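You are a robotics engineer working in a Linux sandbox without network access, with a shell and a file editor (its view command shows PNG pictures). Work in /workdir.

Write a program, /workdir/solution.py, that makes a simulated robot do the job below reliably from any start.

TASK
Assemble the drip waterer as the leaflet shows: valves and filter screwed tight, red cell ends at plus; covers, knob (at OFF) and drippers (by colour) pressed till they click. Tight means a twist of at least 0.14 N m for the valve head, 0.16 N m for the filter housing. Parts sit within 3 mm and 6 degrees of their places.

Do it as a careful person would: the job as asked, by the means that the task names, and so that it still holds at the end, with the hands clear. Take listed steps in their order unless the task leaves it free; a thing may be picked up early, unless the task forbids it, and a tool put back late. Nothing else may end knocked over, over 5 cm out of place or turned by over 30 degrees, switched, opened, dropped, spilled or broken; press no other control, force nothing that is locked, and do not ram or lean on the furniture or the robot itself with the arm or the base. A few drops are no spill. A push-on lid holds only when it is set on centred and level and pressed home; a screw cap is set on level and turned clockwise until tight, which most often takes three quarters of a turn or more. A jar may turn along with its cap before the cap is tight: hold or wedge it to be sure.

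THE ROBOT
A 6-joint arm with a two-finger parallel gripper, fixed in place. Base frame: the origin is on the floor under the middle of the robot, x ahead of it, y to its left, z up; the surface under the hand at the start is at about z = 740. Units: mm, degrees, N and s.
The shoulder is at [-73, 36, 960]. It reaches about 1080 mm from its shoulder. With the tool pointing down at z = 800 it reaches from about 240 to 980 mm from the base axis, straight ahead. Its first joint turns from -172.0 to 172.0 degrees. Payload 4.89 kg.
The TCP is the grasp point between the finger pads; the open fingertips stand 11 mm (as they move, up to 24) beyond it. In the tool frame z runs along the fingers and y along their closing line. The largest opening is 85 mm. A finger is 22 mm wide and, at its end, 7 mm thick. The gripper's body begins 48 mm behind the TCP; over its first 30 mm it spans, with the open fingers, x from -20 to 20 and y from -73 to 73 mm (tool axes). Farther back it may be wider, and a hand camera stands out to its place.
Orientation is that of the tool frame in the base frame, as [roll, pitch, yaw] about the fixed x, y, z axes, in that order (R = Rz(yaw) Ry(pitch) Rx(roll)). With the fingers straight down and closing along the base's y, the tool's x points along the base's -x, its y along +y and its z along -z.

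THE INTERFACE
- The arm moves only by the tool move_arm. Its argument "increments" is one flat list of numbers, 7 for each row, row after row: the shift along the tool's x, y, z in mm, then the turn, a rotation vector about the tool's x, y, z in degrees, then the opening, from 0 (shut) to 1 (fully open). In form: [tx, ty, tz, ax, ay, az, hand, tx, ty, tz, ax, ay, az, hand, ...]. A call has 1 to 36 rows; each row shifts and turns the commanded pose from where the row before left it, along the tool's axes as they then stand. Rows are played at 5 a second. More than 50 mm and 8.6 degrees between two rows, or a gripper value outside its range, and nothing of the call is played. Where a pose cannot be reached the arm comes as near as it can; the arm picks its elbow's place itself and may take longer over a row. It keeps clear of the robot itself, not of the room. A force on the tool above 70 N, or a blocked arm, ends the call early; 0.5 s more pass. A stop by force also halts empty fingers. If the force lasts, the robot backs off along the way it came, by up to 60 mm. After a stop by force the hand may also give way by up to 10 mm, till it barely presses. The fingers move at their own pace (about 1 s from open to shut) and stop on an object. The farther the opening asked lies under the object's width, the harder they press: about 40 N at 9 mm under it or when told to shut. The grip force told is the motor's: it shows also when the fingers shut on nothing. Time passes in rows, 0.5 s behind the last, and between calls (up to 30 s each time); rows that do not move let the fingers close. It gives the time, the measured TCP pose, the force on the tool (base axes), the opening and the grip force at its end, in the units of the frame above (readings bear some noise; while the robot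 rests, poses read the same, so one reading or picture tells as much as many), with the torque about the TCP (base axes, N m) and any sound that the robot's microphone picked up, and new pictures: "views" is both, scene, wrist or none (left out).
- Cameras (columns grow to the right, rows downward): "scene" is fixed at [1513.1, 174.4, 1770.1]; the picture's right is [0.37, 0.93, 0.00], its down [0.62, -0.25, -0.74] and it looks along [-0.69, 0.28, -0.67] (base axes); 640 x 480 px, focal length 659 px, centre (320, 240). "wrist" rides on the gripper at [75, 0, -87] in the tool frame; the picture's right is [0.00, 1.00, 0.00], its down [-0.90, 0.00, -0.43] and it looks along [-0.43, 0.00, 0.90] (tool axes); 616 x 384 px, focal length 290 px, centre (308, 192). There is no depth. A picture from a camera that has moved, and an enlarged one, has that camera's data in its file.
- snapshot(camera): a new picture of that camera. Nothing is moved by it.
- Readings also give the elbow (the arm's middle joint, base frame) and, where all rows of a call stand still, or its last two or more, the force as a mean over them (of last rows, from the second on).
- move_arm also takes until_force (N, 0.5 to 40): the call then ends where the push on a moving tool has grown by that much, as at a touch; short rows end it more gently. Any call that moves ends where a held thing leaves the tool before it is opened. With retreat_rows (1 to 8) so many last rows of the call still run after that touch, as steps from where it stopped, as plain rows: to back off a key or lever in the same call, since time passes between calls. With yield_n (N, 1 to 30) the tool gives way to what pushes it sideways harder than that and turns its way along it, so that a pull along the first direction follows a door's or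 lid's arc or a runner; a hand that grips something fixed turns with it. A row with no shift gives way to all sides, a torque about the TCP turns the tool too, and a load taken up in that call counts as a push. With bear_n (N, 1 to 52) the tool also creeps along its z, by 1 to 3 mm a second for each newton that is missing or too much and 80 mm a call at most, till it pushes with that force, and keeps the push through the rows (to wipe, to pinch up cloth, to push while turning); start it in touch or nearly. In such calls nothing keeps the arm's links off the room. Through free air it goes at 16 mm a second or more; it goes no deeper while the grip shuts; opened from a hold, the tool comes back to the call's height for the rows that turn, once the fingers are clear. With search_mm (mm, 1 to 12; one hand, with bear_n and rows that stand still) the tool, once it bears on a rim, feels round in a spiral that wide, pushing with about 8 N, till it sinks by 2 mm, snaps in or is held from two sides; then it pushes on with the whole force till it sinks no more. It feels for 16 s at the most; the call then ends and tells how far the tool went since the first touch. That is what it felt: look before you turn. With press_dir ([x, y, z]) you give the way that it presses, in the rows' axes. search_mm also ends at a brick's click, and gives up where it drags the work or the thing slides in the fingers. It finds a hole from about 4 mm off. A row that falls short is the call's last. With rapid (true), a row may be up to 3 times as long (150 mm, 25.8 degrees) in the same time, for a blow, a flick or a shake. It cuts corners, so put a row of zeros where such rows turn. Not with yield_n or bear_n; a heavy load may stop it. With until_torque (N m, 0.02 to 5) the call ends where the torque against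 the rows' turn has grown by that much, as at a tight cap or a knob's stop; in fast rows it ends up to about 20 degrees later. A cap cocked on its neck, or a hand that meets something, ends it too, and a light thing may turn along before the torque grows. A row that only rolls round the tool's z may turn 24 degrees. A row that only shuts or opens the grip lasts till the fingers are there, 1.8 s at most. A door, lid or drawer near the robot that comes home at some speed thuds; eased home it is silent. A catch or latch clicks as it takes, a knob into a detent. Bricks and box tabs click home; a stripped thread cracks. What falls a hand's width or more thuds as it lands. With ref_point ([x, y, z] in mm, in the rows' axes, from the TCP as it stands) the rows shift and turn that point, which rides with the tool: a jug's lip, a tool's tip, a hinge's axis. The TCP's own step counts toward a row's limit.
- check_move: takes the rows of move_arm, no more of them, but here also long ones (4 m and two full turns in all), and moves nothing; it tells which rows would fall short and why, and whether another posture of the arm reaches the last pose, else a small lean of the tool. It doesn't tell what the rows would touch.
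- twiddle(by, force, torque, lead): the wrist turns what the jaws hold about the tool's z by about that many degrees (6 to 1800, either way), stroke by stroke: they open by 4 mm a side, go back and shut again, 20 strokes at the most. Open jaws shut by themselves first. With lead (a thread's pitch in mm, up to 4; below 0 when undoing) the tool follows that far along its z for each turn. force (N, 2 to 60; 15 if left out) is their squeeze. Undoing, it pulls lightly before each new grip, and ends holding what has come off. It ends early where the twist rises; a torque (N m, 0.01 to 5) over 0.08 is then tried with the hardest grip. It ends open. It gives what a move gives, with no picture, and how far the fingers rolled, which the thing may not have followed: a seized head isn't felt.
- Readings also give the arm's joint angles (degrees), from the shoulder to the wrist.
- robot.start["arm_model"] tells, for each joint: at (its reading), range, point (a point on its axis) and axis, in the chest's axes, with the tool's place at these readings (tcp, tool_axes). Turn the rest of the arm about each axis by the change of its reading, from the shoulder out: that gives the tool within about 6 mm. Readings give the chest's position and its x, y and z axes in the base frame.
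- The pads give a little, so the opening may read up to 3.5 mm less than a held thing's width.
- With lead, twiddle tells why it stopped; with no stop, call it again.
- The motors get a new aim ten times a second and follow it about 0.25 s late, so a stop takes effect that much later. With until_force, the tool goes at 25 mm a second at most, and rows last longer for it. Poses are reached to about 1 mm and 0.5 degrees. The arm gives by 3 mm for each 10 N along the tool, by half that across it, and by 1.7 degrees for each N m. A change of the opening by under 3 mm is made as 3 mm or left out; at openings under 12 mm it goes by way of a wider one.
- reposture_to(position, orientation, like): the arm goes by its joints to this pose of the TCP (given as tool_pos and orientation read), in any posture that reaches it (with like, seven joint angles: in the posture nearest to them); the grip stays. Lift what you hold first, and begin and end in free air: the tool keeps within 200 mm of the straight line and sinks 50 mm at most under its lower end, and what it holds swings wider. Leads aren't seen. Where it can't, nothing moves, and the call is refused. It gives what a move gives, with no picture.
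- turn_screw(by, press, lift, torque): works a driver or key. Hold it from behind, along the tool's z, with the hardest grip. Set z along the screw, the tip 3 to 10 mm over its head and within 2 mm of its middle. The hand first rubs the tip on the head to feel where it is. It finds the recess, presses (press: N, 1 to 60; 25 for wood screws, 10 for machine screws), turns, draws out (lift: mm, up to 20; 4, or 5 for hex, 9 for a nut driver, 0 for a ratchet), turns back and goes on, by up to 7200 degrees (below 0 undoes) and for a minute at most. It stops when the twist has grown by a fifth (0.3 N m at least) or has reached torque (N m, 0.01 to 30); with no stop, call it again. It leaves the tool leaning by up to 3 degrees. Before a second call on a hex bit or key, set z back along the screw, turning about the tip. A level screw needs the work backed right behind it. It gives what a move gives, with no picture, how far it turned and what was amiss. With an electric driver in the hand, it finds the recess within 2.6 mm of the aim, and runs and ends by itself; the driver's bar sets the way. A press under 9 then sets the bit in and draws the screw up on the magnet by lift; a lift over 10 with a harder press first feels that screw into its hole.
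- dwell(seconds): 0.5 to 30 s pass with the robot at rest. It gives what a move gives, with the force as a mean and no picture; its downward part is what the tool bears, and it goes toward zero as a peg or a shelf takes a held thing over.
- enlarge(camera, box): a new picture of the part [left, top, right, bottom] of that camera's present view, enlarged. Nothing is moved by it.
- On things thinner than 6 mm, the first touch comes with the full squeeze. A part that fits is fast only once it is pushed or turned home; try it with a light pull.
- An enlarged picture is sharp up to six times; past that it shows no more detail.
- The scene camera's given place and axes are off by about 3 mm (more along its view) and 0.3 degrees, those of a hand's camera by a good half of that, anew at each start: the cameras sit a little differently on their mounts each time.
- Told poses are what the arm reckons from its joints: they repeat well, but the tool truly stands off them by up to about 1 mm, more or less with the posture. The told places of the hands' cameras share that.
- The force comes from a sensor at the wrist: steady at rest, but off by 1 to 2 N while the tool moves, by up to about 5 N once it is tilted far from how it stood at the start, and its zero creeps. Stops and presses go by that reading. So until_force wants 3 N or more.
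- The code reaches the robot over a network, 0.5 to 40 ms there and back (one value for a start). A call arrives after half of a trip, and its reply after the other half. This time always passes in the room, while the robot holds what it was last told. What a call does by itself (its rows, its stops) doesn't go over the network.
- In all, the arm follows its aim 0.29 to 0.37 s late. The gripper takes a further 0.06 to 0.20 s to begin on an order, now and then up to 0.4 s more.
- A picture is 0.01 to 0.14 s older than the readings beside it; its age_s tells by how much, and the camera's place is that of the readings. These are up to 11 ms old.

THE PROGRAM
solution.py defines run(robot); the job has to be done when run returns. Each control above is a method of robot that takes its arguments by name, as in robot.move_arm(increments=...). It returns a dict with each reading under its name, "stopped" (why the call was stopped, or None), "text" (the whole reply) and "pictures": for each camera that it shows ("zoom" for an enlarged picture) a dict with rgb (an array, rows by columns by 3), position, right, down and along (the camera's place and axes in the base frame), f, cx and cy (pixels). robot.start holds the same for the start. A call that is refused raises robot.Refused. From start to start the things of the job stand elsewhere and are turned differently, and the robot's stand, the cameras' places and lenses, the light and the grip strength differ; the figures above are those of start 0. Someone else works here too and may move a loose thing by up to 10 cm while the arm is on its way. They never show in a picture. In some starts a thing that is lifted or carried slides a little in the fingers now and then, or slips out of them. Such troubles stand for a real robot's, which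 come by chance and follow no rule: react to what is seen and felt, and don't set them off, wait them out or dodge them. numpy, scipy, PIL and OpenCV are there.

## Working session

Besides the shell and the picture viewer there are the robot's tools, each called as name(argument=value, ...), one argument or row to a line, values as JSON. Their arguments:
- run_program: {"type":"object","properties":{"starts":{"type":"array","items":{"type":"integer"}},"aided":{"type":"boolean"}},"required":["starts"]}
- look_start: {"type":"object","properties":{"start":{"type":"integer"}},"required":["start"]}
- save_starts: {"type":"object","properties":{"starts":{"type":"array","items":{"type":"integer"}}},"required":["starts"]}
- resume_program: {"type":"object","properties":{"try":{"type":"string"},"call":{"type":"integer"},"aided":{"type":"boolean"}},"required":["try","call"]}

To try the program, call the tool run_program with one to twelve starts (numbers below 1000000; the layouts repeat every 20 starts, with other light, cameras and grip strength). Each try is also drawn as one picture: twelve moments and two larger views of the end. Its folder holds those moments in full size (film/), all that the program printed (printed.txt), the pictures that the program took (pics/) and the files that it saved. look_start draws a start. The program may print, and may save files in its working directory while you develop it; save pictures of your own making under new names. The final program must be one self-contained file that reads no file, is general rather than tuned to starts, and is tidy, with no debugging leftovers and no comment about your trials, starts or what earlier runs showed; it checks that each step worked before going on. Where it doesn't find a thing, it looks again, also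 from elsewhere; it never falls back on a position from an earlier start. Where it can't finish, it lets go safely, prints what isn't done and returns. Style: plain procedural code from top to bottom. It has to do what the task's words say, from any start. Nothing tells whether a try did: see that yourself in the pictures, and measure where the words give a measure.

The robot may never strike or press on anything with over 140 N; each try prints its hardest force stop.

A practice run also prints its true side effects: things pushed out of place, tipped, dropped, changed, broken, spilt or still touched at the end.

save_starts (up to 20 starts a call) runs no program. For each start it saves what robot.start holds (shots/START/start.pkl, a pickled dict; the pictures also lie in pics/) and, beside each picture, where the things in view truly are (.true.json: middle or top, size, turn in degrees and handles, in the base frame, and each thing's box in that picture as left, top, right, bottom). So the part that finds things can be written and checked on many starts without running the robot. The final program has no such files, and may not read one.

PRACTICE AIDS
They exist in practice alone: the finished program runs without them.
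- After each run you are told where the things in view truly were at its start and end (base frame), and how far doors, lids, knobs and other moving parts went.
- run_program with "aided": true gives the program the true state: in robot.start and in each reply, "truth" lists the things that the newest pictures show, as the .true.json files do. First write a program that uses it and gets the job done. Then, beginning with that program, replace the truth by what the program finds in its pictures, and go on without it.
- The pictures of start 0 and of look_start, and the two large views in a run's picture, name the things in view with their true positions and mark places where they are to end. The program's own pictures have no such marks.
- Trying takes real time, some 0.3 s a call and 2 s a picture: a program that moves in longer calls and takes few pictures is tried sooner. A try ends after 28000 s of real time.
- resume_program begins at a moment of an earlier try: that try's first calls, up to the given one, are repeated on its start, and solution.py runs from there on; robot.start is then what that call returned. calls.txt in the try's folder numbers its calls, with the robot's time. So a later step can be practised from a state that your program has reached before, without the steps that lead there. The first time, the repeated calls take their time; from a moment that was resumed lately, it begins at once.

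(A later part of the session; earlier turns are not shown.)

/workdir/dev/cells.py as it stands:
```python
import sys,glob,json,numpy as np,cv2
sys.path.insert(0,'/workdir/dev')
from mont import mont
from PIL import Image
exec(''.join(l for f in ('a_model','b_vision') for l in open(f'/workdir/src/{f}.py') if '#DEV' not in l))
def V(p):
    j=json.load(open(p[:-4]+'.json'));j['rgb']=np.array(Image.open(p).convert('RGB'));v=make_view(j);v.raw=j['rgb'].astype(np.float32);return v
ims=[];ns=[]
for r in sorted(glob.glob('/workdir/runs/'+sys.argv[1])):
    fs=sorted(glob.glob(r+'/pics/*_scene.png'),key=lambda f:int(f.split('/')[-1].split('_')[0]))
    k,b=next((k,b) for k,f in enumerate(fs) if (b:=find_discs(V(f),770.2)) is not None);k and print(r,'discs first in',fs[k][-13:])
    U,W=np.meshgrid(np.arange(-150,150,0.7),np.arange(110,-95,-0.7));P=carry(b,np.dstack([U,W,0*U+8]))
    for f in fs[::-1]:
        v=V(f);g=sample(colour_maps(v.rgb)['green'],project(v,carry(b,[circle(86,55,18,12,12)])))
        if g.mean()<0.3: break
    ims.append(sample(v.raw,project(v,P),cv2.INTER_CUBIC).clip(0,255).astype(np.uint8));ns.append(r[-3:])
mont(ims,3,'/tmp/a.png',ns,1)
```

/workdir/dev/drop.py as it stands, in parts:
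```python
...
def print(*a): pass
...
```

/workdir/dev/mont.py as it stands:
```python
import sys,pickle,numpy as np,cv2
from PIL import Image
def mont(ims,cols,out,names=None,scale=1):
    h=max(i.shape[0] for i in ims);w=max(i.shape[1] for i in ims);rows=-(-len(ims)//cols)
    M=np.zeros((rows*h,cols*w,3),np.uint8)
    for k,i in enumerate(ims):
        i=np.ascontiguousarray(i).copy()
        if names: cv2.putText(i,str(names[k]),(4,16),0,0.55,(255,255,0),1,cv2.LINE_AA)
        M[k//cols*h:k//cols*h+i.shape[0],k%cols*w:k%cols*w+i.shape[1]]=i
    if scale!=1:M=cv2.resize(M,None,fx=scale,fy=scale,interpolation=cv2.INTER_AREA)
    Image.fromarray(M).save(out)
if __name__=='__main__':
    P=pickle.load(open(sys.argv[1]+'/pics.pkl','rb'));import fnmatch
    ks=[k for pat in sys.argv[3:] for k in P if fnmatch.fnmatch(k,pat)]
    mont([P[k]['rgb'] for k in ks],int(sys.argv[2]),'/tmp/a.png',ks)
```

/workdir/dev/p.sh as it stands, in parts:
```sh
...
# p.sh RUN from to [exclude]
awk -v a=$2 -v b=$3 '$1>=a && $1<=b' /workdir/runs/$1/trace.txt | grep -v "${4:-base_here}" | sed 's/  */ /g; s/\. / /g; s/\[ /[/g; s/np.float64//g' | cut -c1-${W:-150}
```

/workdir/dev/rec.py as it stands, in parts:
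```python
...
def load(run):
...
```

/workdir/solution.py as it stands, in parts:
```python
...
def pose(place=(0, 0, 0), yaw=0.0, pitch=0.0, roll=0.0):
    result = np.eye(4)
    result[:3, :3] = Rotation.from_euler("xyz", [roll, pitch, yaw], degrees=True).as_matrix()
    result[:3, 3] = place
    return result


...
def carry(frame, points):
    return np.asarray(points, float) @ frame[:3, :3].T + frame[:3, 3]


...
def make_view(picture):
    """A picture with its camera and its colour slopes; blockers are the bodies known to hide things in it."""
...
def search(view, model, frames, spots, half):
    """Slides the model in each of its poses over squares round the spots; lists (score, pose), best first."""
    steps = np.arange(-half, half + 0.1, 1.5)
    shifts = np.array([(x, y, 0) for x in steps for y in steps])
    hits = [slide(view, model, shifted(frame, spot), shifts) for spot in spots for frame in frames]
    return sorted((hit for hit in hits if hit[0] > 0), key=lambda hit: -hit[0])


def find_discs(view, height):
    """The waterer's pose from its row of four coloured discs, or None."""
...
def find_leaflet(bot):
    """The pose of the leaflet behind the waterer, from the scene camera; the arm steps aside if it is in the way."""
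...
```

View /tmp/a.png

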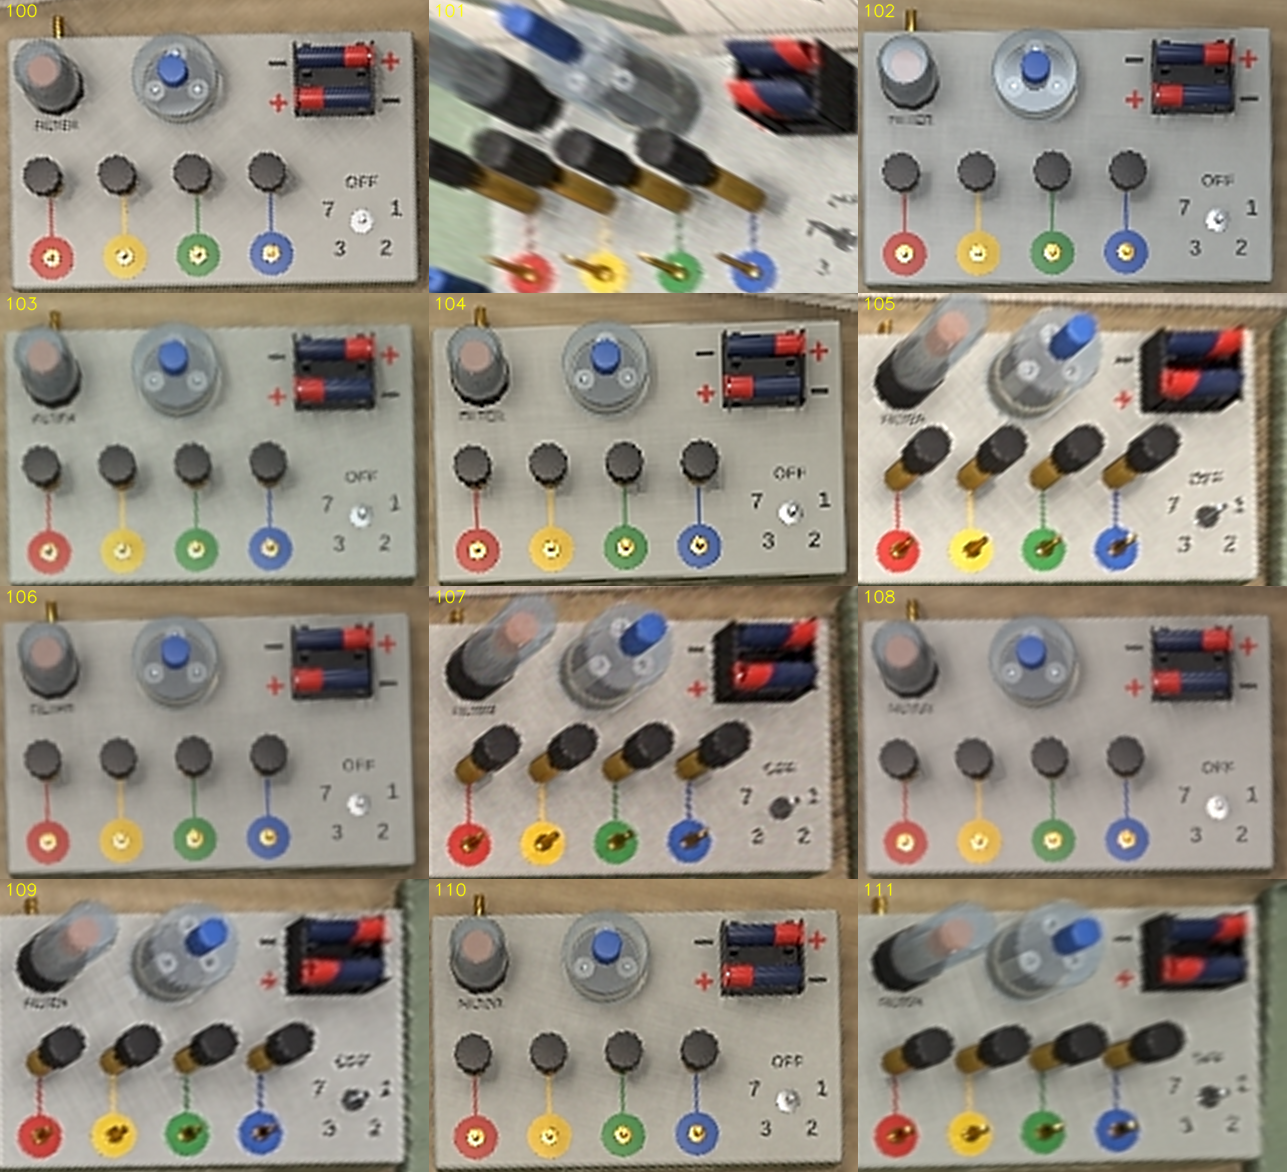

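```bash
cd /workdir && cat runs/028_start101/pics/000_scene.json; echo; head -24 runs/028_start101/calls.txt | tr '\n' ';'; echo; python3 - <<'EOF'
import glob,json,numpy as np
R=[]
for f in glob.glob('shots/*/pics/*scene.json')+glob.glob('runs/*/pics/000_scene.json'):
    if 'true' in f: continue
    j=json.load(open(f));R.append((f.split('/')[1].split('start')[-1],*j['position'],j['along'][2],j['f']))
R={r[0]:r for r in R}.values()
print(len(R))
for r in sorted(R,key=lambda r:-r[4])[:14]: print(r)
print(sorted(R,key=lambda r:r[2])[:3]);print(sorted(R,key=lambda r:r[2])[-5:])
EOF
```

```text
{"position": [321.5, 1323.7, 1107.0], "right": [-0.9614, -0.275, 0.0], "down": [-0.0782, 0.2734, -0.9587], "along": [0.2637, -0.9217, -0.2844], "f": 641.8, "cx": 320.0, "cy": 240.0, "age_s": 0.041}
1 1.1 s move_arm;2 12.9 s move_arm;3 12.9 s snapshot;4 15.1 s move_arm;5 16.9 s move_arm;6 16.9 s snapshot;7 20.9 s move_arm;8 20.9 s snapshot;9 24.6 s move_arm;10 24.6 s snapshot;11 28.3 s move_arm;12 28.3 s snapshot;13 32.0 s move_arm;14 32.0 s snapshot;15 34.1 s move_arm;16 35.4 s move_arm;17 38.6 s move_arm;18 39.5 s move_arm;19 43.2 s move_arm;20 46.5 s move_arm;21 46.5 s snapshot;22 46.5 s snapshot;23 49.2 s move_arm;24 49.2 s enlarge;
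145
('101', 321.5, 1323.7, 1107.0, -0.2844, 641.8)
('44', 1412.4, 313.0, 1177.1, -0.3427, 659.4)
('940', 1735.2, 94.2, 1323.9, -0.3703, 659.4)
('47', 455.3, 1367.9, 1187.7, -0.3791, 612.1)
('930', 1595.6, 103.9, 1530.3, -0.5331, 659.4)
('14', 1278.0, 332.2, 1351.6, -0.5349, 630.3)
('69', 1344.6, 209.4, 1355.9, -0.5434, 550.3)
('105', 1251.5, 352.8, 1355.2, -0.5484, 562.6)
('956', 1302.7, 257.2, 1360.1, -0.5626, 583.8)
('921', 1600.6, 172.1, 1605.6, -0.5796, 659.4)
('15', 1257.5, 63.9, 1382.7, -0.5856, 559.4)
('107', 1350.9, 314.1, 1404.6, -0.5941, 549.3)
('5', 1513.9, 321.2, 1634.9, -0.5973, 659.4)
('910', 1254.1, 98.2, 1391.8, -0.6, 550.9)
[('952', 1590.0, 42.9, 1666.4, -0.6324, 659.4), ('15', 1257.5, 63.9, 1382.7, -0.5856, 559.4), ('940', 1735.2, 94.2, 1323.9, -0.3703, 659.4)]
[('922', 780.8, 823.1, 1759.8, -0.9304, 560.9), ('103', 740.0, 845.1, 1744.4, -0.9251, 549.3), ('58', 572.7, 995.6, 1572.3, -0.7679, 573.2), ('101', 321.5, 1323.7, 1107.0, -0.2844, 641.8), ('47', 455.3, 1367.9, 1187.7, -0.3791, 612.1)]
```

View /workdir/runs/028_start101/pics/000_scene.png

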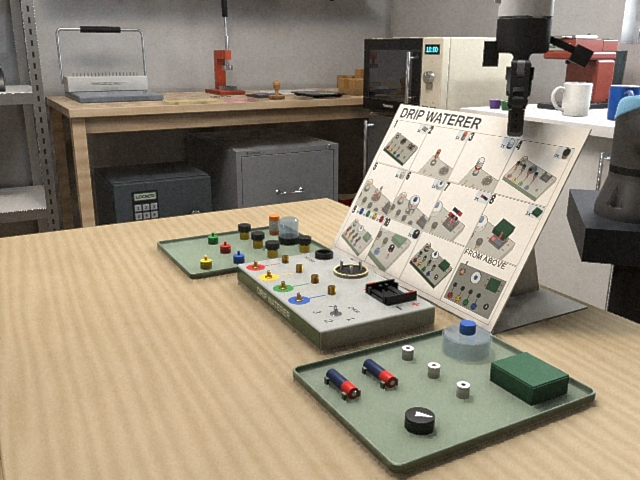

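```bash
cd /workdir && cat > /tmp/lf7.py <<'EOF'
import sys,glob,json,re,numpy as np,cv2,pickle
from PIL import Image
exec(''.join(l for f in sorted(glob.glob('/workdir/src/*.py')) for l in open(f) if '#DEV' not in l or 'trace("leaflet"' in l))
LOG=[]
def trace(*a): LOG.append(a)
def pic(p):
    j=json.load(open(p[:-4]+'.json'));j['rgb']=np.array(Image.open(p).convert('RGB'));return j
def one(p):
    n=int(re.search(r'(?:start|shots/)(\d+)',p).group(1))
    j=pic(p);b=find_discs(make_view(j),770.2)
    if n==101: b=pose((552,456,770.2),134)@pose((2,-2,0))
    if b is None:
        f=glob.glob(f'/workdir/runs/*_start{n}/states.pkl')
        if not f: return n,None
        b=list(pickle.load(open(f[-1],'rb')).values())[3]['base']
    LOG.clear();bot=Record(robot=Record(start=dict(pictures=dict(scene=j))),base=b)
    try: find_leaflet(bot)
    except Exception: pass
    a=LOG[0];return n,np.r_[carry(b,a[1])[:2],a[2],a[3]].round(2)
ps={}
for p in glob.glob('/workdir/runs/*/pics/000_scene.png')+glob.glob('/workdir/shots/*/pics/*scene.png'):
    ps[int(re.search(r'(?:start|shots/)(\d+)',p).group(1))]=p
from multiprocessing import Pool
with Pool(2) as P: R=dict(P.map(one,ps.values()))
print('no base',[n for n,x in R.items() if x is None]);R={n:x for n,x in R.items() if x is not None}
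out=[]
for n,x in R.items():
    m=np.median([y for k,y in R.items() if k%20==n%20],0);out.append((n,round(np.linalg.norm((x-m)[:2]),1),round(x[2]-m[2],1),x[3]))
print(len(out),'worst shift',sorted(out,key=lambda r:-r[1])[:6]);print('lowest support',sorted(out,key=lambda r:r[3])[:6]);print([o for o in out if o[0] in (101,47,44,58,103,940)])
EOF
python3 /tmp/lf7.py 2>&1 | sed 's/np.float64//g'; md5sum solution.py
```

```text
no base []
145 worst shift [(959, (21.1), (1.0), (0.59)), (0, (15.3), (-0.7), (0.63)), (101, (14.9), (1.5), (0.55)), (21, (14.6), (1.5), (0.62)), (58, (14.0), (-0.6), (0.62)), (930, (13.8), (0.9), (0.55))]
lowest support [(44, (11.0), (-0.7), (0.44)), (30, (5.3), (-0.5), (0.5)), (34, (3.1), (0.2), (0.5)), (88, (3.3), (-0.2), (0.51)), (49, (1.0), (0.1), (0.51)), (917, (6.8), (0.1), (0.51))]
[(58, (14.0), (-0.6), (0.62)), (103, (4.6), (0.1), (0.69)), (101, (14.9), (1.5), (0.55)), (47, (9.9), (1.3), (0.8)), (44, (11.0), (-0.7), (0.44)), (940, (2.9), (0.1), (0.98))]
a9812f3d8aa2b251c75f6a97a0c8bc1e  solution.py
```

```bash
cd /workdir && sed -i 's/np.r_\[carry(b,a\[1\])\[:2\],a\[2\],a\[3\]\]/np.r_[a[1][:2],a[2]-heading(b[:3,0]),a[3]]/; s/round(np.linalg.norm((x-m)\[:2\]),1),round(x\[2\]-m\[2\],1),x\[3\]/round(np.linalg.norm((x-m)[:2]),1),round(x[2]-m[2],1),x[3],(x-m)[:2].round()/' /tmp/lf7.py && python3 /tmp/lf7.py 2>&1 | sed 's/np.float64//g; s/array//g'; md5sum solution.py
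```

```text
no base []
145 worst shift [(101, (11.2), (0.4), (0.55), ([-10.,   6.])), (46, (9.8), (0.0), (0.62), ([9., 4.])), (4, (8.7), (0.1), (0.62), ([8., 3.])), (111, (8.4), (-0.8), (0.6), ([7., 4.])), (39, (8.0), (-1.7), (0.59), ([3., 8.])), (6, (7.9), (-1.2), (0.66), ([4., 7.]))]
lowest support [(44, (5.4), (-0.9), (0.44), ([4., 4.])), (30, (1.4), (-0.2), (0.5), ([1., 1.])), (34, (0.9), (-0.0), (0.5), ([1., 0.])), (88, (1.7), (0.0), (0.51), ([-2.,  0.])), (49, (1.5), (0.0), (0.51), ([ 1., -1.])), (917, (1.6), (-0.1), (0.51), ([-2., -0.]))]
[(58, (2.6), (-0.5), (0.62), ([0., 3.])), (103, (1.7), (0.2), (0.69), ([-2.,  0.])), (101, (11.2), (0.4), (0.55), ([-10.,   6.])), (47, (5.5), (0.5), (0.8), ([-5.,  3.])), (44, (5.4), (-0.9), (0.44), ([4., 4.])), (940, (4.1), (-0.4), (0.98), ([3., 3.]))]
a9812f3d8aa2b251c75f6a97a0c8bc1e  solution.py
```

run_program(
  starts=[112,113,114,115,116,117,118,119,122,125,126,130],
)

```text
start 112: the program ran to its end; ended at 1164 s after 520 calls; force stops 0; side effects: none; picture: runs/034_start112/film.png
truly, at the start (base frame, mm): waterer base middle [624.0, 395.0, 764.0], turned 140.0 degrees; filter screen middle [817.0, 81.0, 764.0], turned 135.0 degrees; pump roller middle [479.0, 542.0, 751.0], turned 135.0 degrees; pump roller middle [443.0, 578.0, 751.0], turned 135.0 degrees; pump roller middle [408.0, 613.0, 751.0], turned 135.0 degrees; waterer cell middle [537.0, 636.0, 751.0], turned 135.0 degrees; waterer cell middle [502.0, 601.0, 751.0], turned 135.0 degrees; valve head middle [771.0, 219.0, 758.0], turned 135.0 degrees; dripper middle [863.0, 219.0, 755.0], turned 135.0 degrees; valve head middle [817.0, 173.0, 758.0], turned 135.0 degrees; dripper middle [859.0, 308.0, 755.0], turned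 135.0 degrees; valve head middle [863.0, 127.0, 758.0], turned 135.0 degrees; dripper middle [909.0, 173.0, 755.0], turned 135.0 degrees; valve head middle [725.0, 173.0, 758.0], turned 135.0 degrees; dripper middle [817.0, 265.0, 755.0], turned 135.0 degrees; filter housing middle [771.0, 127.0, 768.0], turned 135.0 degrees
truly, at the end (base frame, mm): waterer base middle [622.0, 394.0, 764.0], turned 139.0 degrees; filter screen middle [671.0, 282.0, 790.0], turned 105.0 degrees; pump roller middle [599.0, 356.0, 780.0], turned -152.0 degrees; pump roller middle [622.0, 337.0, 780.0], turned -156.0 degrees; valve head middle [641.0, 399.0, 785.0], turned -144.0 degrees; dripper middle [754.0, 371.0, 783.0], turned 135.0 degrees; valve head middle [602.0, 433.0, 785.0], turned 158.0 degrees; dripper middle [715.0, 405.0, 783.0], turned 180.0 degrees; valve head middle [681.0, 365.0, 785.0], turned -160.0 degrees; dripper middle [675.0, 439.0, 783.0], turned -165.0 degrees; valve head middle [720.0, 331.0, 785.0], turned -55.0 degrees; dripper middle [636.0, 473.0, 783.0], turned -165.0 degrees; filter housing middle [671.0, 282.0, 795.0], turned 144.0 degrees; pump cover middle [604.0, 340.0, 789.0], turned 180.0 degrees; cell cover middle [521.0, 412.0, 782.0], turned 139.0 degrees; timer knob middle [572.0, 499.0, 778.0], turned 139.0 degrees
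The waterer is assembled.

start 113: the program ran to its end; ended at 1228 s after 535 calls; force stops 0; side effects: none; picture: runs/034_start113/film.png
truly, at the start (base frame, mm): waterer base middle [529.0, 430.0, 764.0], turned 143.0 degrees; filter screen middle [711.0, 117.0, 764.0], turned 135.0 degrees; pump roller middle [372.0, 578.0, 751.0], turned 135.0 degrees; pump roller middle [337.0, 613.0, 751.0], turned 135.0 degrees; pump roller middle [302.0, 649.0, 751.0], turned 135.0 degrees; waterer cell middle [431.0, 672.0, 751.0], turned 135.0 degrees; waterer cell middle [396.0, 637.0, 751.0], turned 135.0 degrees; valve head middle [665.0, 255.0, 758.0], turned 135.0 degrees; dripper middle [757.0, 255.0, 755.0], turned 135.0 degrees; valve head middle [711.0, 209.0, 758.0], turned 135.0 degrees; dripper middle [753.0, 343.0, 755.0], turned 135.0 degrees; valve head middle [757.0, 163.0, 758.0], turned 135.0 degrees; dripper middle [802.0, 209.0, 755.0], turned 135.0 degrees; valve head middle [619.0, 209.0, 758.0], turned 135.0 degrees; dripper middle [711.0, 301.0, 755.0], turned 135.0 degrees; filter housing middle [665.0, 163.0, 768.0], turned 135.0 degrees
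truly, at the end (base frame, mm): waterer base middle [527.0, 429.0, 764.0], turned 143.0 degrees; filter screen middle [583.0, 320.0, 790.0], turned 146.0 degrees; pump roller middle [530.0, 371.0, 780.0], turned -150.0 degrees; pump roller middle [506.0, 389.0, 780.0], turned -165.0 degrees; valve head middle [587.0, 404.0, 785.0], turned 161.0 degrees; dripper middle [660.0, 414.0, 783.0], turned 135.0 degrees; valve head middle [628.0, 372.0, 785.0], turned 126.0 degrees; dripper middle [618.0, 445.0, 783.0], turned 180.0 degrees; valve head middle [504.0, 466.0, 785.0], turned -141.0 degrees; dripper middle [577.0, 477.0, 783.0], turned -150.0 degrees; valve head middle [545.0, 435.0, 785.0], turned 23.0 degrees; dripper middle [535.0, 508.0, 783.0], turned -165.0 degrees; filter housing middle [583.0, 320.0, 795.0], turned 173.0 degrees; pump cover middle [513.0, 373.0, 789.0], turned -180.0 degrees; cell cover middle [425.0, 440.0, 782.0], turned -37.0 degrees; timer knob middle [470.0, 529.0, 778.0], turned 143.0 degrees
filter screen: it is no longer where it was seen
The waterer is assembled.

start 114: the program ran to its end; ended at 1206 s after 516 calls; force stops 0; side effects: none; picture: runs/034_start114/film.png
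truly, at the start (base frame, mm): waterer base middle [463.0, 438.0, 764.0], turned 139.0 degrees; filter screen middle [640.0, 117.0, 764.0], turned 135.0 degrees; pump roller middle [302.0, 578.0, 751.0], turned 135.0 degrees; pump roller middle [267.0, 613.0, 751.0], turned 135.0 degrees; pump roller middle [231.0, 648.0, 751.0], turned 135.0 degrees; waterer cell middle [361.0, 672.0, 751.0], turned 135.0 degrees; waterer cell middle [325.0, 636.0, 751.0], turned 135.0 degrees; valve head middle [594.0, 255.0, 758.0], turned 135.0 degrees; dripper middle [686.0, 255.0, 755.0], turned 135.0 degrees; valve head middle [640.0, 209.0, 758.0], turned 135.0 degrees; dripper middle [682.0, 343.0, 755.0], turned 135.0 degrees; valve head middle [686.0, 163.0, 758.0], turned 135.0 degrees; dripper middle [732.0, 209.0, 755.0], turned 135.0 degrees; valve head middle [548.0, 209.0, 758.0], turned 135.0 degrees; dripper middle [640.0, 301.0, 755.0], turned 135.0 degrees; filter housing middle [594.0, 163.0, 768.0], turned 135.0 degrees
truly, at the end (base frame, mm): waterer base middle [462.0, 437.0, 764.0], turned 139.0 degrees; filter screen middle [510.0, 325.0, 790.0], turned 180.0 degrees; pump roller middle [461.0, 379.0, 780.0], turned -154.0 degrees; pump roller middle [438.0, 399.0, 780.0], turned -165.0 degrees; valve head middle [520.0, 408.0, 785.0], turned -155.0 degrees; dripper middle [593.0, 413.0, 783.0], turned 137.0 degrees; valve head middle [559.0, 374.0, 785.0], turned 140.0 degrees; dripper middle [554.0, 447.0, 783.0], turned 179.0 degrees; valve head middle [442.0, 476.0, 785.0], turned -141.0 degrees; dripper middle [515.0, 481.0, 783.0], turned -164.0 degrees; valve head middle [481.0, 442.0, 785.0], turned 9.0 degrees; dripper middle [476.0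, 516.0, 783.0], turned -164.0 degrees; filter housing middle [510.0, 325.0, 795.0], turned 164.0 degrees; pump cover middle [444.0, 383.0, 789.0], turned 165.0 degrees; cell cover middle [361.0, 455.0, 782.0], turned 139.0 degrees; timer knob middle [412.0, 542.0, 778.0], turned 140.0 degrees
The waterer is assembled.

start 115: the program ran to its end; ended at 1187 s after 526 calls; force stops 0; side effects: none; picture: runs/034_start115/film.png
truly, at the start (base frame, mm): waterer base middle [520.0, 348.0, 764.0], turned 131.0 degrees; filter screen middle [711.0, 51.0, 764.0], turned 136.0 degrees; pump roller middle [373.0, 507.0, 751.0], turned 135.0 degrees; pump roller middle [337.0, 542.0, 751.0], turned 135.0 degrees; pump roller middle [302.0, 578.0, 751.0], turned 135.0 degrees; waterer cell middle [457.0, 669.0, 747.0], turned 133.0 degrees; waterer cell middle [396.0, 566.0, 751.0], turned 135.0 degrees; valve head middle [664.0, 188.0, 758.0], turned 136.0 degrees; dripper middle [756.0, 190.0, 755.0], turned 136.0 degrees; valve head middle [710.0, 143.0, 758.0], turned 136.0 degrees; dripper middle [751.0, 278.0, 755.0], turned 136.0 degrees; valve head middle [757.0, 98.0, 758.0], turned 136.0 degrees; dripper middle [802.0, 144.0, 755.0], turned 136.0 degrees; valve head middle [618.0, 142.0, 758.0], turned 136.0 degrees; dripper middle [709.0, 235.0, 755.0], turned 136.0 degrees; filter housing middle [665.0, 96.0, 768.0], turned 136.0 degrees
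truly, at the end (base frame, mm): waterer base middle [519.0, 348.0, 764.0], turned 131.0 degrees; filter screen middle [551.0, 230.0, 790.0], turned 166.0 degrees; pump roller middle [510.0, 290.0, 780.0], turned -162.0 degrees; pump roller middle [490.0, 313.0, 780.0], turned -162.0 degrees; valve head middle [538.0, 350.0, 785.0], turned -162.0 degrees; dripper middle [646.0, 306.0, 783.0], turned 164.0 degrees; valve head middle [504.0, 389.0, 785.0], turned 160.0 degrees; dripper middle [612.0, 345.0, 783.0], turned -179.0 degrees; valve head middle [572.0, 311.0, 785.0], turned -155.0 degrees; dripper middle [577.0, 384.0, 783.0], turned -165.0 degrees; valve head middle [607.0, 272.0, 785.0], turned -72.0 degrees; dripper middle [543.0, 423.0, 783.0], turned -164.0 degrees; filter housing middle [551.0, 230.0, 795.0], turned 143.0 degrees; pump cover middle [493.0, 296.0, 789.0], turned 165.0 degrees; cell cover middle [421.0, 379.0, 782.0], turned 131.0 degrees; timer knob middle [484.0, 458.0, 778.0], turned 131.0 degrees
The waterer is assembled.

start 116: the program ran to its end; ended at 1233 s after 526 calls; force stops 0; side effects: none; picture: runs/034_start116/film.png
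truly, at the start (base frame, mm): waterer base middle [526.0, 416.0, 764.0], turned 140.0 degrees; filter screen middle [711.0, 117.0, 764.0], turned 135.0 degrees; pump roller middle [373.0, 578.0, 751.0], turned 135.0 degrees; pump roller middle [337.0, 613.0, 751.0], turned 135.0 degrees; pump roller middle [302.0, 648.0, 751.0], turned 135.0 degrees; waterer cell middle [431.0, 672.0, 751.0], turned 135.0 degrees; waterer cell middle [396.0, 636.0, 751.0], turned 135.0 degrees; valve head middle [665.0, 255.0, 758.0], turned 135.0 degrees; dripper middle [757.0, 255.0, 755.0], turned 135.0 degrees; valve head middle [711.0, 209.0, 758.0], turned 135.0 degrees; dripper middle [753.0, 343.0, 755.0], turned 135.0 degrees; valve head middle [757.0, 163.0, 758.0], turned 135.0 degrees; dripper middle [803.0, 209.0, 755.0], turned 135.0 degrees; valve head middle [619.0, 209.0, 758.0], turned 135.0 degrees; dripper middle [711.0, 301.0, 755.0], turned 135.0 degrees; filter housing middle [665.0, 163.0, 768.0], turned 135.0 degrees
truly, at the end (base frame, mm): waterer base middle [524.0, 415.0, 764.0], turned 140.0 degrees; filter screen middle [575.0, 304.0, 790.0], turned 105.0 degrees; pump roller middle [524.0, 357.0, 780.0], turned -153.0 degrees; pump roller middle [501.0, 376.0, 780.0], turned -164.0 degrees; pump roller middle [497.0, 347.0, 780.0], turned -165.0 degrees; valve head middle [503.0, 453.0, 785.0], turned -157.0 degrees; dripper middle [656.0, 393.0, 783.0], turned 135.0 degrees; valve head middle [623.0, 353.0, 785.0], turned 139.0 degrees; dripper middle [616.0, 426.0, 783.0], turned -180.0 degrees; valve head middle [543.0, 420.0, 785.0], turned -157.0 degrees; dripper middle [576.0, 460.0, 783.0], turned -165.0 degrees; valve head middle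 [583.0, 387.0, 785.0], turned 10.0 degrees; dripper middle [537.0, 493.0, 783.0], turned -164.0 degrees; filter housing middle [575.0, 304.0, 795.0], turned 172.0 degrees; pump cover middle [507.0, 360.0, 789.0], turned 165.0 degrees; cell cover middle [423.0, 431.0, 782.0], turned 140.0 degrees
The waterer is assembled.

start 117: the program ran to its end; ended at 1186 s after 497 calls; force stops 0; side effects: none; picture: runs/034_start117/film.png
truly, at the start (base frame, mm): waterer base middle [527.0, 495.0, 764.0], turned 140.0 degrees; filter screen middle [711.0, 187.0, 764.0], turned 135.0 degrees; pump roller middle [373.0, 648.0, 751.0], turned 135.0 degrees; pump roller middle [337.0, 684.0, 751.0], turned 135.0 degrees; pump roller middle [302.0, 719.0, 751.0], turned 135.0 degrees; waterer cell middle [431.0, 743.0, 751.0], turned 135.0 degrees; waterer cell middle [396.0, 707.0, 751.0], turned 135.0 degrees; valve head middle [665.0, 325.0, 758.0], turned 135.0 degrees; dripper middle [757.0, 325.0, 755.0], turned 135.0 degrees; valve head middle [711.0, 279.0, 758.0], turned 135.0 degrees; dripper middle [753.0, 414.0, 755.0], turned 135.0 degrees; valve head middle [757.0, 233.0, 758.0], turned 135.0 degrees; dripper middle [803.0, 279.0, 755.0], turned 135.0 degrees; valve head middle [619.0, 279.0, 758.0], turned 135.0 degrees; dripper middle [711.0, 371.0, 755.0], turned 135.0 degrees; filter housing middle [665.0, 233.0, 768.0], turned 135.0 degrees
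truly, at the end (base frame, mm): waterer base middle [526.0, 495.0, 764.0], turned 140.0 degrees; filter screen middle [576.0, 384.0, 790.0], turned 180.0 degrees; pump roller middle [526.0, 437.0, 780.0], turned -167.0 degrees; pump roller middle [503.0, 457.0, 780.0], turned -165.0 degrees; valve head middle [624.0, 433.0, 785.0], turned -141.0 degrees; dripper middle [658.0, 473.0, 783.0], turned 135.0 degrees; valve head middle [585.0, 467.0, 785.0], turned 144.0 degrees; dripper middle [618.0, 507.0, 783.0], turned 169.0 degrees; valve head middle [505.0, 534.0, 785.0], turned -142.0 degrees; dripper middle [579.0, 540.0, 783.0], turned -164.0 degrees; valve head middle [545.0, 500.0, 785.0], turned 24.0 degrees; dripper middle [539.0, 574.0, 783.0], turned -164.0 degrees; filter housing middle [576.0, 384.0, 795.0], turned 171.0 degrees; pump cover middle [509.0, 441.0, 789.0], turned 135.0 degrees; cell cover middle [425.0, 512.0, 782.0], turned 140.0 degrees; timer knob middle [475.0, 599.0, 778.0], turned 140.0 degrees
The waterer is assembled.

start 118: the program ran to its end; ended at 1153 s after 513 calls; force stops 0; side effects: none; picture: runs/034_start118/film.png
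truly, at the start (base frame, mm): waterer base middle [525.0, 362.0, 764.0], turned 139.0 degrees; filter screen middle [711.0, 46.0, 764.0], turned 135.0 degrees; pump roller middle [373.0, 507.0, 751.0], turned 135.0 degrees; pump roller middle [337.0, 542.0, 751.0], turned 135.0 degrees; pump roller middle [302.0, 578.0, 751.0], turned 135.0 degrees; waterer cell middle [431.0, 601.0, 751.0], turned 135.0 degrees; waterer cell middle [396.0, 566.0, 751.0], turned 135.0 degrees; valve head middle [665.0, 184.0, 758.0], turned 135.0 degrees; dripper middle [757.0, 184.0, 755.0], turned 135.0 degrees; valve head middle [711.0, 138.0, 758.0], turned 135.0 degrees; dripper middle [753.0, 272.0, 755.0], turned 135.0 degrees; valve head middle [757.0, 92.0, 758.0], turned 135.0 degrees; dripper middle [803.0, 138.0, 755.0], turned 135.0 degrees; valve head middle [619.0, 138.0, 758.0], turned 135.0 degrees; dripper middle [711.0, 230.0, 755.0], turned 135.0 degrees; filter housing middle [665.0, 92.0, 768.0], turned 135.0 degrees
truly, at the end (base frame, mm): waterer base middle [524.0, 360.0, 764.0], turned 139.0 degrees; filter screen middle [572.0, 248.0, 790.0], turned 105.0 degrees; pump roller middle [495.0, 293.0, 780.0], turned -153.0 degrees; pump roller middle [523.0, 302.0, 780.0], turned -154.0 degrees; pump roller middle [501.0, 322.0, 780.0], turned -141.0 degrees; valve head middle [504.0, 399.0, 785.0], turned -175.0 degrees; dripper middle [655.0, 335.0, 783.0], turned 135.0 degrees; valve head middle [543.0, 365.0, 785.0], turned 139.0 degrees; dripper middle [616.0, 369.0, 783.0], turned 180.0 degrees; valve head middle [582.0, 330.0, 785.0], turned 94.0 degrees; dripper middle [577.0, 404.0, 783.0], turned 75.0 degrees; valve head middle [621.0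, 296.0, 785.0], turned 136.0 degrees; dripper middle [538.0, 438.0, 783.0], turned -165.0 degrees; filter housing middle [572.0, 248.0, 795.0], turned 175.0 degrees; pump cover middle [506.0, 306.0, 789.0], turned 165.0 degrees; cell cover middle [423.0, 378.0, 782.0], turned 139.0 degrees
valve head: it is no longer where it was seen
The waterer is assembled.

start 119: the program ran to its end; ended at 1232 s after 553 calls; force stops 0; side effects: none; picture: runs/034_start119/film.png
truly, at the start (base frame, mm): waterer base middle [547.0, 433.0, 764.0], turned 132.0 degrees; filter screen middle [711.0, 117.0, 764.0], turned 135.0 degrees; pump roller middle [373.0, 578.0, 751.0], turned 135.0 degrees; pump roller middle [337.0, 613.0, 751.0], turned 135.0 degrees; pump roller middle [302.0, 648.0, 751.0], turned 135.0 degrees; waterer cell middle [431.0, 672.0, 751.0], turned 135.0 degrees; waterer cell middle [396.0, 636.0, 751.0], turned 135.0 degrees; valve head middle [665.0, 255.0, 758.0], turned 135.0 degrees; dripper middle [757.0, 255.0, 755.0], turned 135.0 degrees; valve head middle [711.0, 209.0, 758.0], turned 135.0 degrees; dripper middle [753.0, 343.0, 755.0], turned 135.0 degrees; valve head middle [757.0, 163.0, 758.0], turned 135.0 degrees; dripper middle [803.0, 209.0, 755.0], turned 135.0 degrees; valve head middle [619.0, 209.0, 758.0], turned 135.0 degrees; dripper middle [711.0, 301.0, 755.0], turned 135.0 degrees; filter housing middle [665.0, 163.0, 768.0], turned 135.0 degrees
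truly, at the end (base frame, mm): waterer base middle [546.0, 432.0, 764.0], turned 132.0 degrees; filter screen middle [581.0, 315.0, 790.0], turned -180.0 degrees; pump roller middle [538.0, 375.0, 780.0], turned -155.0 degrees; pump roller middle [518.0, 398.0, 780.0], turned -159.0 degrees; valve head middle [531.0, 474.0, 785.0], turned -162.0 degrees; dripper middle [674.0, 393.0, 783.0], turned 135.0 degrees; valve head middle [566.0, 435.0, 785.0], turned 145.0 degrees; dripper middle [639.0, 431.0, 783.0], turned -179.0 degrees; valve head middle [601.0, 396.0, 785.0], turned -157.0 degrees; dripper middle [604.0, 470.0, 783.0], turned -165.0 degrees; valve head middle [635.0, 358.0, 785.0], turned -68.0 degrees; dripper middle [570.0, 508.0, 783.0], turned -165.0 degrees; filter housing middle [581.0, 315.0, 795.0], turned 114.0 degrees; pump cover middle [522.0, 381.0, 789.0], turned 165.0 degrees; cell cover middle [448.0, 462.0, 782.0], turned 132.0 degrees; timer knob middle [510.0, 542.0, 778.0], turned 132.0 degrees
valve head: it is no longer where it was seen
The waterer is assembled.

start 122: the program ran to its end; ended at 1247 s after 550 calls; force stops 0; side effects: none; picture: runs/034_start122/film.png
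truly, at the start (base frame, mm): waterer base middle [544.0, 517.0, 764.0], turned 140.0 degrees; filter screen middle [727.0, 199.0, 764.0], turned 139.0 degrees; pump roller middle [373.0, 648.0, 751.0], turned 135.0 degrees; pump roller middle [337.0, 684.0, 751.0], turned 135.0 degrees; pump roller middle [302.0, 719.0, 751.0], turned 135.0 degrees; waterer cell middle [409.0, 853.0, 747.0], turned 119.0 degrees; waterer cell middle [396.0, 707.0, 751.0], turned 135.0 degrees; valve head middle [671.0, 333.0, 758.0], turned 139.0 degrees; dripper middle [763.0, 339.0, 755.0], turned 139.0 degrees; valve head middle [720.0, 290.0, 758.0], turned 139.0 degrees; dripper middle [753.0, 427.0, 755.0], turned 139.0 degrees; valve head middle [769.0, 248.0, 758.0], turned 139.0 degrees; dripper middle [812.0, 297.0, 755.0], turned 139.0 degrees; valve head middle [629.0, 284.0, 758.0], turned 139.0 degrees; dripper middle [714.0, 382.0, 755.0], turned 139.0 degrees; filter housing middle [678.0, 241.0, 768.0], turned 139.0 degrees
truly, at the end (base frame, mm): waterer base middle [544.0, 517.0, 764.0], turned 140.0 degrees; filter screen middle [593.0, 405.0, 790.0], turned -176.0 degrees; pump roller middle [520.0, 478.0, 780.0], turned -165.0 degrees; pump roller middle [543.0, 459.0, 780.0], turned -163.0 degrees; valve head middle [642.0, 454.0, 785.0], turned -152.0 degrees; dripper middle [675.0, 494.0, 783.0], turned 139.0 degrees; valve head middle [602.0, 488.0, 785.0], turned 146.0 degrees; dripper middle [636.0, 527.0, 783.0], turned -173.0 degrees; valve head middle [523.0, 555.0, 785.0], turned 85.0 degrees; dripper middle [596.0, 561.0, 783.0], turned -161.0 degrees; valve head middle [563.0, 522.0, 785.0], turned -153.0 degrees; dripper middle [557.0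, 595.0, 783.0], turned -161.0 degrees; filter housing middle [593.0, 405.0, 795.0], turned 145.0 degrees; pump cover middle [526.0, 462.0, 789.0], turned 166.0 degrees; cell cover middle [442.0, 533.0, 782.0], turned 139.0 degrees; timer knob middle [493.0, 620.0, 778.0], turned 140.0 degrees
The waterer is assembled.

start 125: the program ran to its end; ended at 1350 s after 562 calls; force stops 0; side effects: none; picture: runs/034_start125/film.png
truly, at the start (base frame, mm): waterer base middle [461.0, 423.0, 764.0], turned 137.0 degrees; filter screen middle [640.0, 117.0, 764.0], turned 135.0 degrees; pump roller middle [302.0, 578.0, 751.0], turned 135.0 degrees; pump roller middle [267.0, 613.0, 751.0], turned 135.0 degrees; pump roller middle [231.0, 648.0, 751.0], turned 135.0 degrees; waterer cell middle [346.0, 753.0, 747.0], turned -57.0 degrees; waterer cell middle [325.0, 636.0, 751.0], turned 135.0 degrees; valve head middle [594.0, 255.0, 758.0], turned 135.0 degrees; dripper middle [686.0, 255.0, 755.0], turned 135.0 degrees; valve head middle [640.0, 209.0, 758.0], turned 135.0 degrees; dripper middle [682.0, 343.0, 755.0], turned 135.0 degrees; valve head middle [686.0, 163.0, 758.0], turned 135.0 degrees; dripper middle [732.0, 209.0, 755.0], turned 135.0 degrees; valve head middle [548.0, 209.0, 758.0], turned 135.0 degrees; dripper middle [640.0, 301.0, 755.0], turned 135.0 degrees; filter housing middle [594.0, 163.0, 768.0], turned 135.0 degrees
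truly, at the end (base frame, mm): waterer base middle [459.0, 421.0, 764.0], turned 137.0 degrees; filter screen middle [504.0, 308.0, 790.0], turned 105.0 degrees; pump roller middle [456.0, 363.0, 780.0], turned -156.0 degrees; pump roller middle [435.0, 384.0, 780.0], turned -165.0 degrees; valve head middle [478.0, 425.0, 785.0], turned -172.0 degrees; dripper middle [590.0, 393.0, 783.0], turned 135.0 degrees; valve head middle [440.0, 461.0, 785.0], turned 158.0 degrees; dripper middle [552.0, 428.0, 783.0], turned 180.0 degrees; valve head middle [516.0, 390.0, 785.0], turned -157.0 degrees; dripper middle [514.0, 464.0, 783.0], turned -165.0 degrees; valve head middle [554.0, 355.0, 785.0], turned 21.0 degrees; dripper middle [476.0, 499.0, 783.0], turned -165.0 degrees; filter housing middle [504.0, 308.0, 795.0], turned 169.0 degrees; pump cover middle [439.0, 367.0, 789.0], turned 165.0 degrees; cell cover middle [359.0, 442.0, 782.0], turned 137.0 degrees; timer knob middle [413.0, 527.0, 778.0], turned 136.0 degrees
valve head: it is no longer where it was seen
cell: the fingers met something
The waterer is assembled.

start 126: the program ran to its end; ended at 1254 s after 533 calls; force stops 0; side effects: none; picture: runs/034_start126/film.png
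truly, at the start (base frame, mm): waterer base middle [591.0, 355.0, 764.0], turned 142.0 degrees; filter screen middle [781.0, 46.0, 764.0], turned 135.0 degrees; pump roller middle [443.0, 507.0, 751.0], turned 135.0 degrees; pump roller middle [408.0, 542.0, 751.0], turned 135.0 degrees; pump roller middle [373.0, 578.0, 751.0], turned 135.0 degrees; waterer cell middle [502.0, 601.0, 751.0], turned 135.0 degrees; waterer cell middle [467.0, 566.0, 751.0], turned 135.0 degrees; valve head middle [735.0, 184.0, 758.0], turned 135.0 degrees; dripper middle [827.0, 184.0, 755.0], turned 135.0 degrees; valve head middle [781.0, 138.0, 758.0], turned 135.0 degrees; dripper middle [824.0, 272.0, 755.0], turned 135.0 degrees; valve head middle [827.0, 92.0, 758.0], turned 135.0 degrees; dripper middle [873.0, 138.0, 755.0], turned 135.0 degrees; valve head middle [689.0, 138.0, 758.0], turned 135.0 degrees; dripper middle [781.0, 230.0, 755.0], turned 135.0 degrees; filter housing middle [735.0, 92.0, 768.0], turned 135.0 degrees
truly, at the end (base frame, mm): waterer base middle [590.0, 354.0, 764.0], turned 142.0 degrees; filter screen middle [643.0, 245.0, 790.0], turned 105.0 degrees; pump roller middle [592.0, 297.0, 780.0], turned -159.0 degrees; pump roller middle [568.0, 315.0, 780.0], turned -165.0 degrees; valve head middle [649.0, 328.0, 785.0], turned -163.0 degrees; dripper middle [722.0, 336.0, 783.0], turned 134.0 degrees; valve head middle [690.0, 295.0, 785.0], turned 85.0 degrees; dripper middle [682.0, 369.0, 783.0], turned 106.0 degrees; valve head middle [568.0, 392.0, 785.0], turned 81.0 degrees; dripper middle [641.0, 401.0, 783.0], turned 75.0 degrees; valve head middle [609.0, 360.0, 785.0], turned -72.0 degrees; dripper middle [600.0, 433.0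, 783.0], turned -164.0 degrees; filter housing middle [643.0, 245.0, 795.0], turned -166.0 degrees; pump cover middle [574.0, 299.0, 789.0], turned 135.0 degrees; cell cover middle [488.0, 368.0, 782.0], turned 142.0 degrees; timer knob middle [536.0, 456.0, 778.0], turned 141.0 degrees
filter housing: it is no longer where it was seen
The waterer is assembled.

start 130: the program ran to its end; ended at 1265 s after 558 calls; force stops 0; side effects: none; picture: runs/034_start130/film.png
truly, at the start (base frame, mm): waterer base middle [540.0, 364.0, 764.0], turned 136.0 degrees; filter screen middle [711.0, 46.0, 764.0], turned 135.0 degrees; pump roller middle [373.0, 507.0, 751.0], turned 135.0 degrees; pump roller middle [337.0, 542.0, 751.0], turned 135.0 degrees; pump roller middle [302.0, 578.0, 751.0], turned 135.0 degrees; waterer cell middle [448.0, 692.0, 747.0], turned -49.0 degrees; waterer cell middle [396.0, 566.0, 751.0], turned 135.0 degrees; valve head middle [665.0, 184.0, 758.0], turned 135.0 degrees; dripper middle [757.0, 184.0, 755.0], turned 135.0 degrees; valve head middle [711.0, 138.0, 758.0], turned 135.0 degrees; dripper middle [753.0, 272.0, 755.0], turned 135.0 degrees; valve head middle [757.0, 92.0, 758.0], turned 135.0 degrees; dripper middle [803.0, 138.0, 755.0], turned 135.0 degrees; valve head middle [619.0, 138.0, 758.0], turned 135.0 degrees; dripper middle [711.0, 230.0, 755.0], turned 135.0 degrees; filter housing middle [665.0, 92.0, 768.0], turned 135.0 degrees
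truly, at the end (base frame, mm): waterer base middle [540.0, 364.0, 764.0], turned 136.0 degrees; filter screen middle [581.0, 249.0, 790.0], turned -180.0 degrees; pump roller middle [514.0, 327.0, 780.0], turned -151.0 degrees; pump roller middle [507.0, 299.0, 780.0], turned 54.0 degrees; pump roller middle [535.0, 306.0, 780.0], turned -157.0 degrees; valve head middle [559.0, 368.0, 785.0], turned -160.0 degrees; dripper middle [669.0, 332.0, 783.0], turned 119.0 degrees; valve head middle [521.0, 404.0, 785.0], turned 133.0 degrees; dripper middle [632.0, 369.0, 783.0], turned 180.0 degrees; valve head middle [596.0, 332.0, 785.0], turned 78.0 degrees; dripper middle [595.0, 405.0, 783.0], turned -165.0 degrees; valve head middle [633.0, 295.0, 785.0], turned -71.0 degrees; dripper middle [558.0, 441.0, 783.0], turned -165.0 degrees; filter housing middle [581.0, 249.0, 795.0], turned 156.0 degrees; pump cover middle [518.0, 311.0, 789.0], turned 165.0 degrees; cell cover middle [440.0, 388.0, 782.0], turned 136.0 degrees
pump roller: it left the fingers
The waterer is assembled.
```

```bash
cd /workdir; md5sum solution.py /tmp/final_034.py runs/034_start112/solution.py; cat > /tmp/chk.py <<'EOF'
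import numpy as np
# true end positions from the run's reply: base(x,y,turn) | filter | housing | pump cover | cell cover | knob | valves | drippers | rollers
T={112:"622 394 139|671 282|671 282|604 340|521 412|572 499|641 399 602 433 681 365 720 331|754 371 715 405 675 439 636 473|599 356 622 337",
113:"527 429 143|583 320|583 320|513 373|425 440|470 529|587 404 628 372 504 466 545 435|660 414 618 445 577 477 535 508|530 371 506 389",
114:"462 437 139|510 325|510 325|444 383|361 455|412 542|520 408 559 374 442 476 481 442|593 413 554 447 515 481 476 516|461 379 438 399",
115:"519 348 131|551 230|551 230|493 296|421 379|484 458|538 350 504 389 572 311 607 272|646 306 612 345 577 384 543 423|510 290 490 313",
116:"524 415 140|575 304|575 304|507 360|423 431||503 453 623 353 543 420 583 387|656 393 616 426 576 460 537 493|524 357 501 376 497 347",
117:"526 495 140|576 384|576 384|509 441|425 512|475 599|624 433 585 467 505 534 545 500|658 473 618 507 579 540 539 574|526 437 503 457",
118:"524 360 139|572 248|572 248|506 306|423 378||504 399 543 365 582 330 621 296|655 335 616 369 577 404 538 438|495 293 523 302 501 322",
119:"546 432 132|581 315|581 315|522 381|448 462|510 542|531 474 566 435 601 396 635 358|674 393 639 431 604 470 570 508|538 375 518 398",
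122:"544 517 140|593 405|593 405|526 462|442 533|493 620|642 454 602 488 523 555 563 522|675 494 636 527 596 561 557 595|520 478 543 459",
125:"459 421 137|504 308|504 308|439 367|359 442|413 527|478 425 440 461 516 390 554 355|590 393 552 428 514 464 476 499|456 363 435 384",
126:"590 354 142|643 245|643 245|574 299|488 368|536 456|649 328 690 295 568 392 609 360|722 336 682 369 641 401 600 433|592 297 568 315",
130:"540 364 136|581 249|581 249|518 311|440 388||559 368 521 404 596 332 633 295|669 332 632 369 595 405 558 441|514 327 507 299 535 306"}
O=(-117,-65,-13,39)
S=[[(-112,55)],[(-112,55)],[(-24,55)],[(86,55)],[(104,-44)],[(u,-14) for u in O],[(u,-66) for u in O],[(-24,72),(-38.7,46.5),(-9.3,46.5)]]
for n,t in T.items():
    f=[np.array(x.split(),float) for x in t.split('|')];a=np.radians(f[0][2]);R=np.array([[np.cos(a),-np.sin(a)],[np.sin(a),np.cos(a)]])
    A=[];B=[]
    for g,s in zip(f[1:],S):
        for p in g.reshape(-1,2):
            q=(p-f[0][:2])@R+(0,10);s=np.array(s,float);A.append(q);B.append(s[np.linalg.norm(s-q,axis=1).argmin()])
    A,B=np.array(A),np.array(B);off=(A-B).mean(0)
    print(n,len(A),'offset of base middle',off.round(1),'worst miss',np.linalg.norm(A-B-off,axis=1).max().round(1))
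EOF
python3 /tmp/chk.py; python3 dev/cells.py '034_start1*'; cp /tmp/a.png /tmp/cells.png; python3 - <<'EOF'
import sys,glob,numpy as np;sys.path.insert(0,'dev')
from mont import mont
from PIL import Image
ims=[];ns=[]
for r in sorted(glob.glob('runs/034_start1*')):
    im=Image.open(r+'/film.png').convert('RGB');w,h=im.size
    ims.append(np.array(im.crop((w//2,600,w,h))));ns.append(r[-3:])
mont(ims,3,'/tmp/ends.png',ns,0.8)
EOF
```

```text
a9812f3d8aa2b251c75f6a97a0c8bc1e  solution.py
a9812f3d8aa2b251c75f6a97a0c8bc1e  /tmp/final_034.py
a9812f3d8aa2b251c75f6a97a0c8bc1e  runs/034_start112/solution.py
112 15 offset of base middle [1.9 7.3] worst miss 1.0
113 15 offset of base middle [1.9 8.2] worst miss 0.6
114 15 offset of base middle [2.1 7.8] worst miss 0.8
115 15 offset of base middle [1.9 8.3] worst miss 1.0
116 15 offset of base middle [1.6 7.9] worst miss 0.7
117 15 offset of base middle [2.  7.6] worst miss 0.9
118 15 offset of base middle [1.8 8. ] worst miss 0.9
119 15 offset of base middle [2.  7.3] worst miss 0.8
122 15 offset of base middle [1.9 8.7] worst miss 1.1
125 15 offset of base middle [1.9 7.5] worst miss 0.7
126 15 offset of base middle [2.2 7.8] worst miss 1.3
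130 15 offset of base middle [2.3 8.4] worst miss 1.3
```

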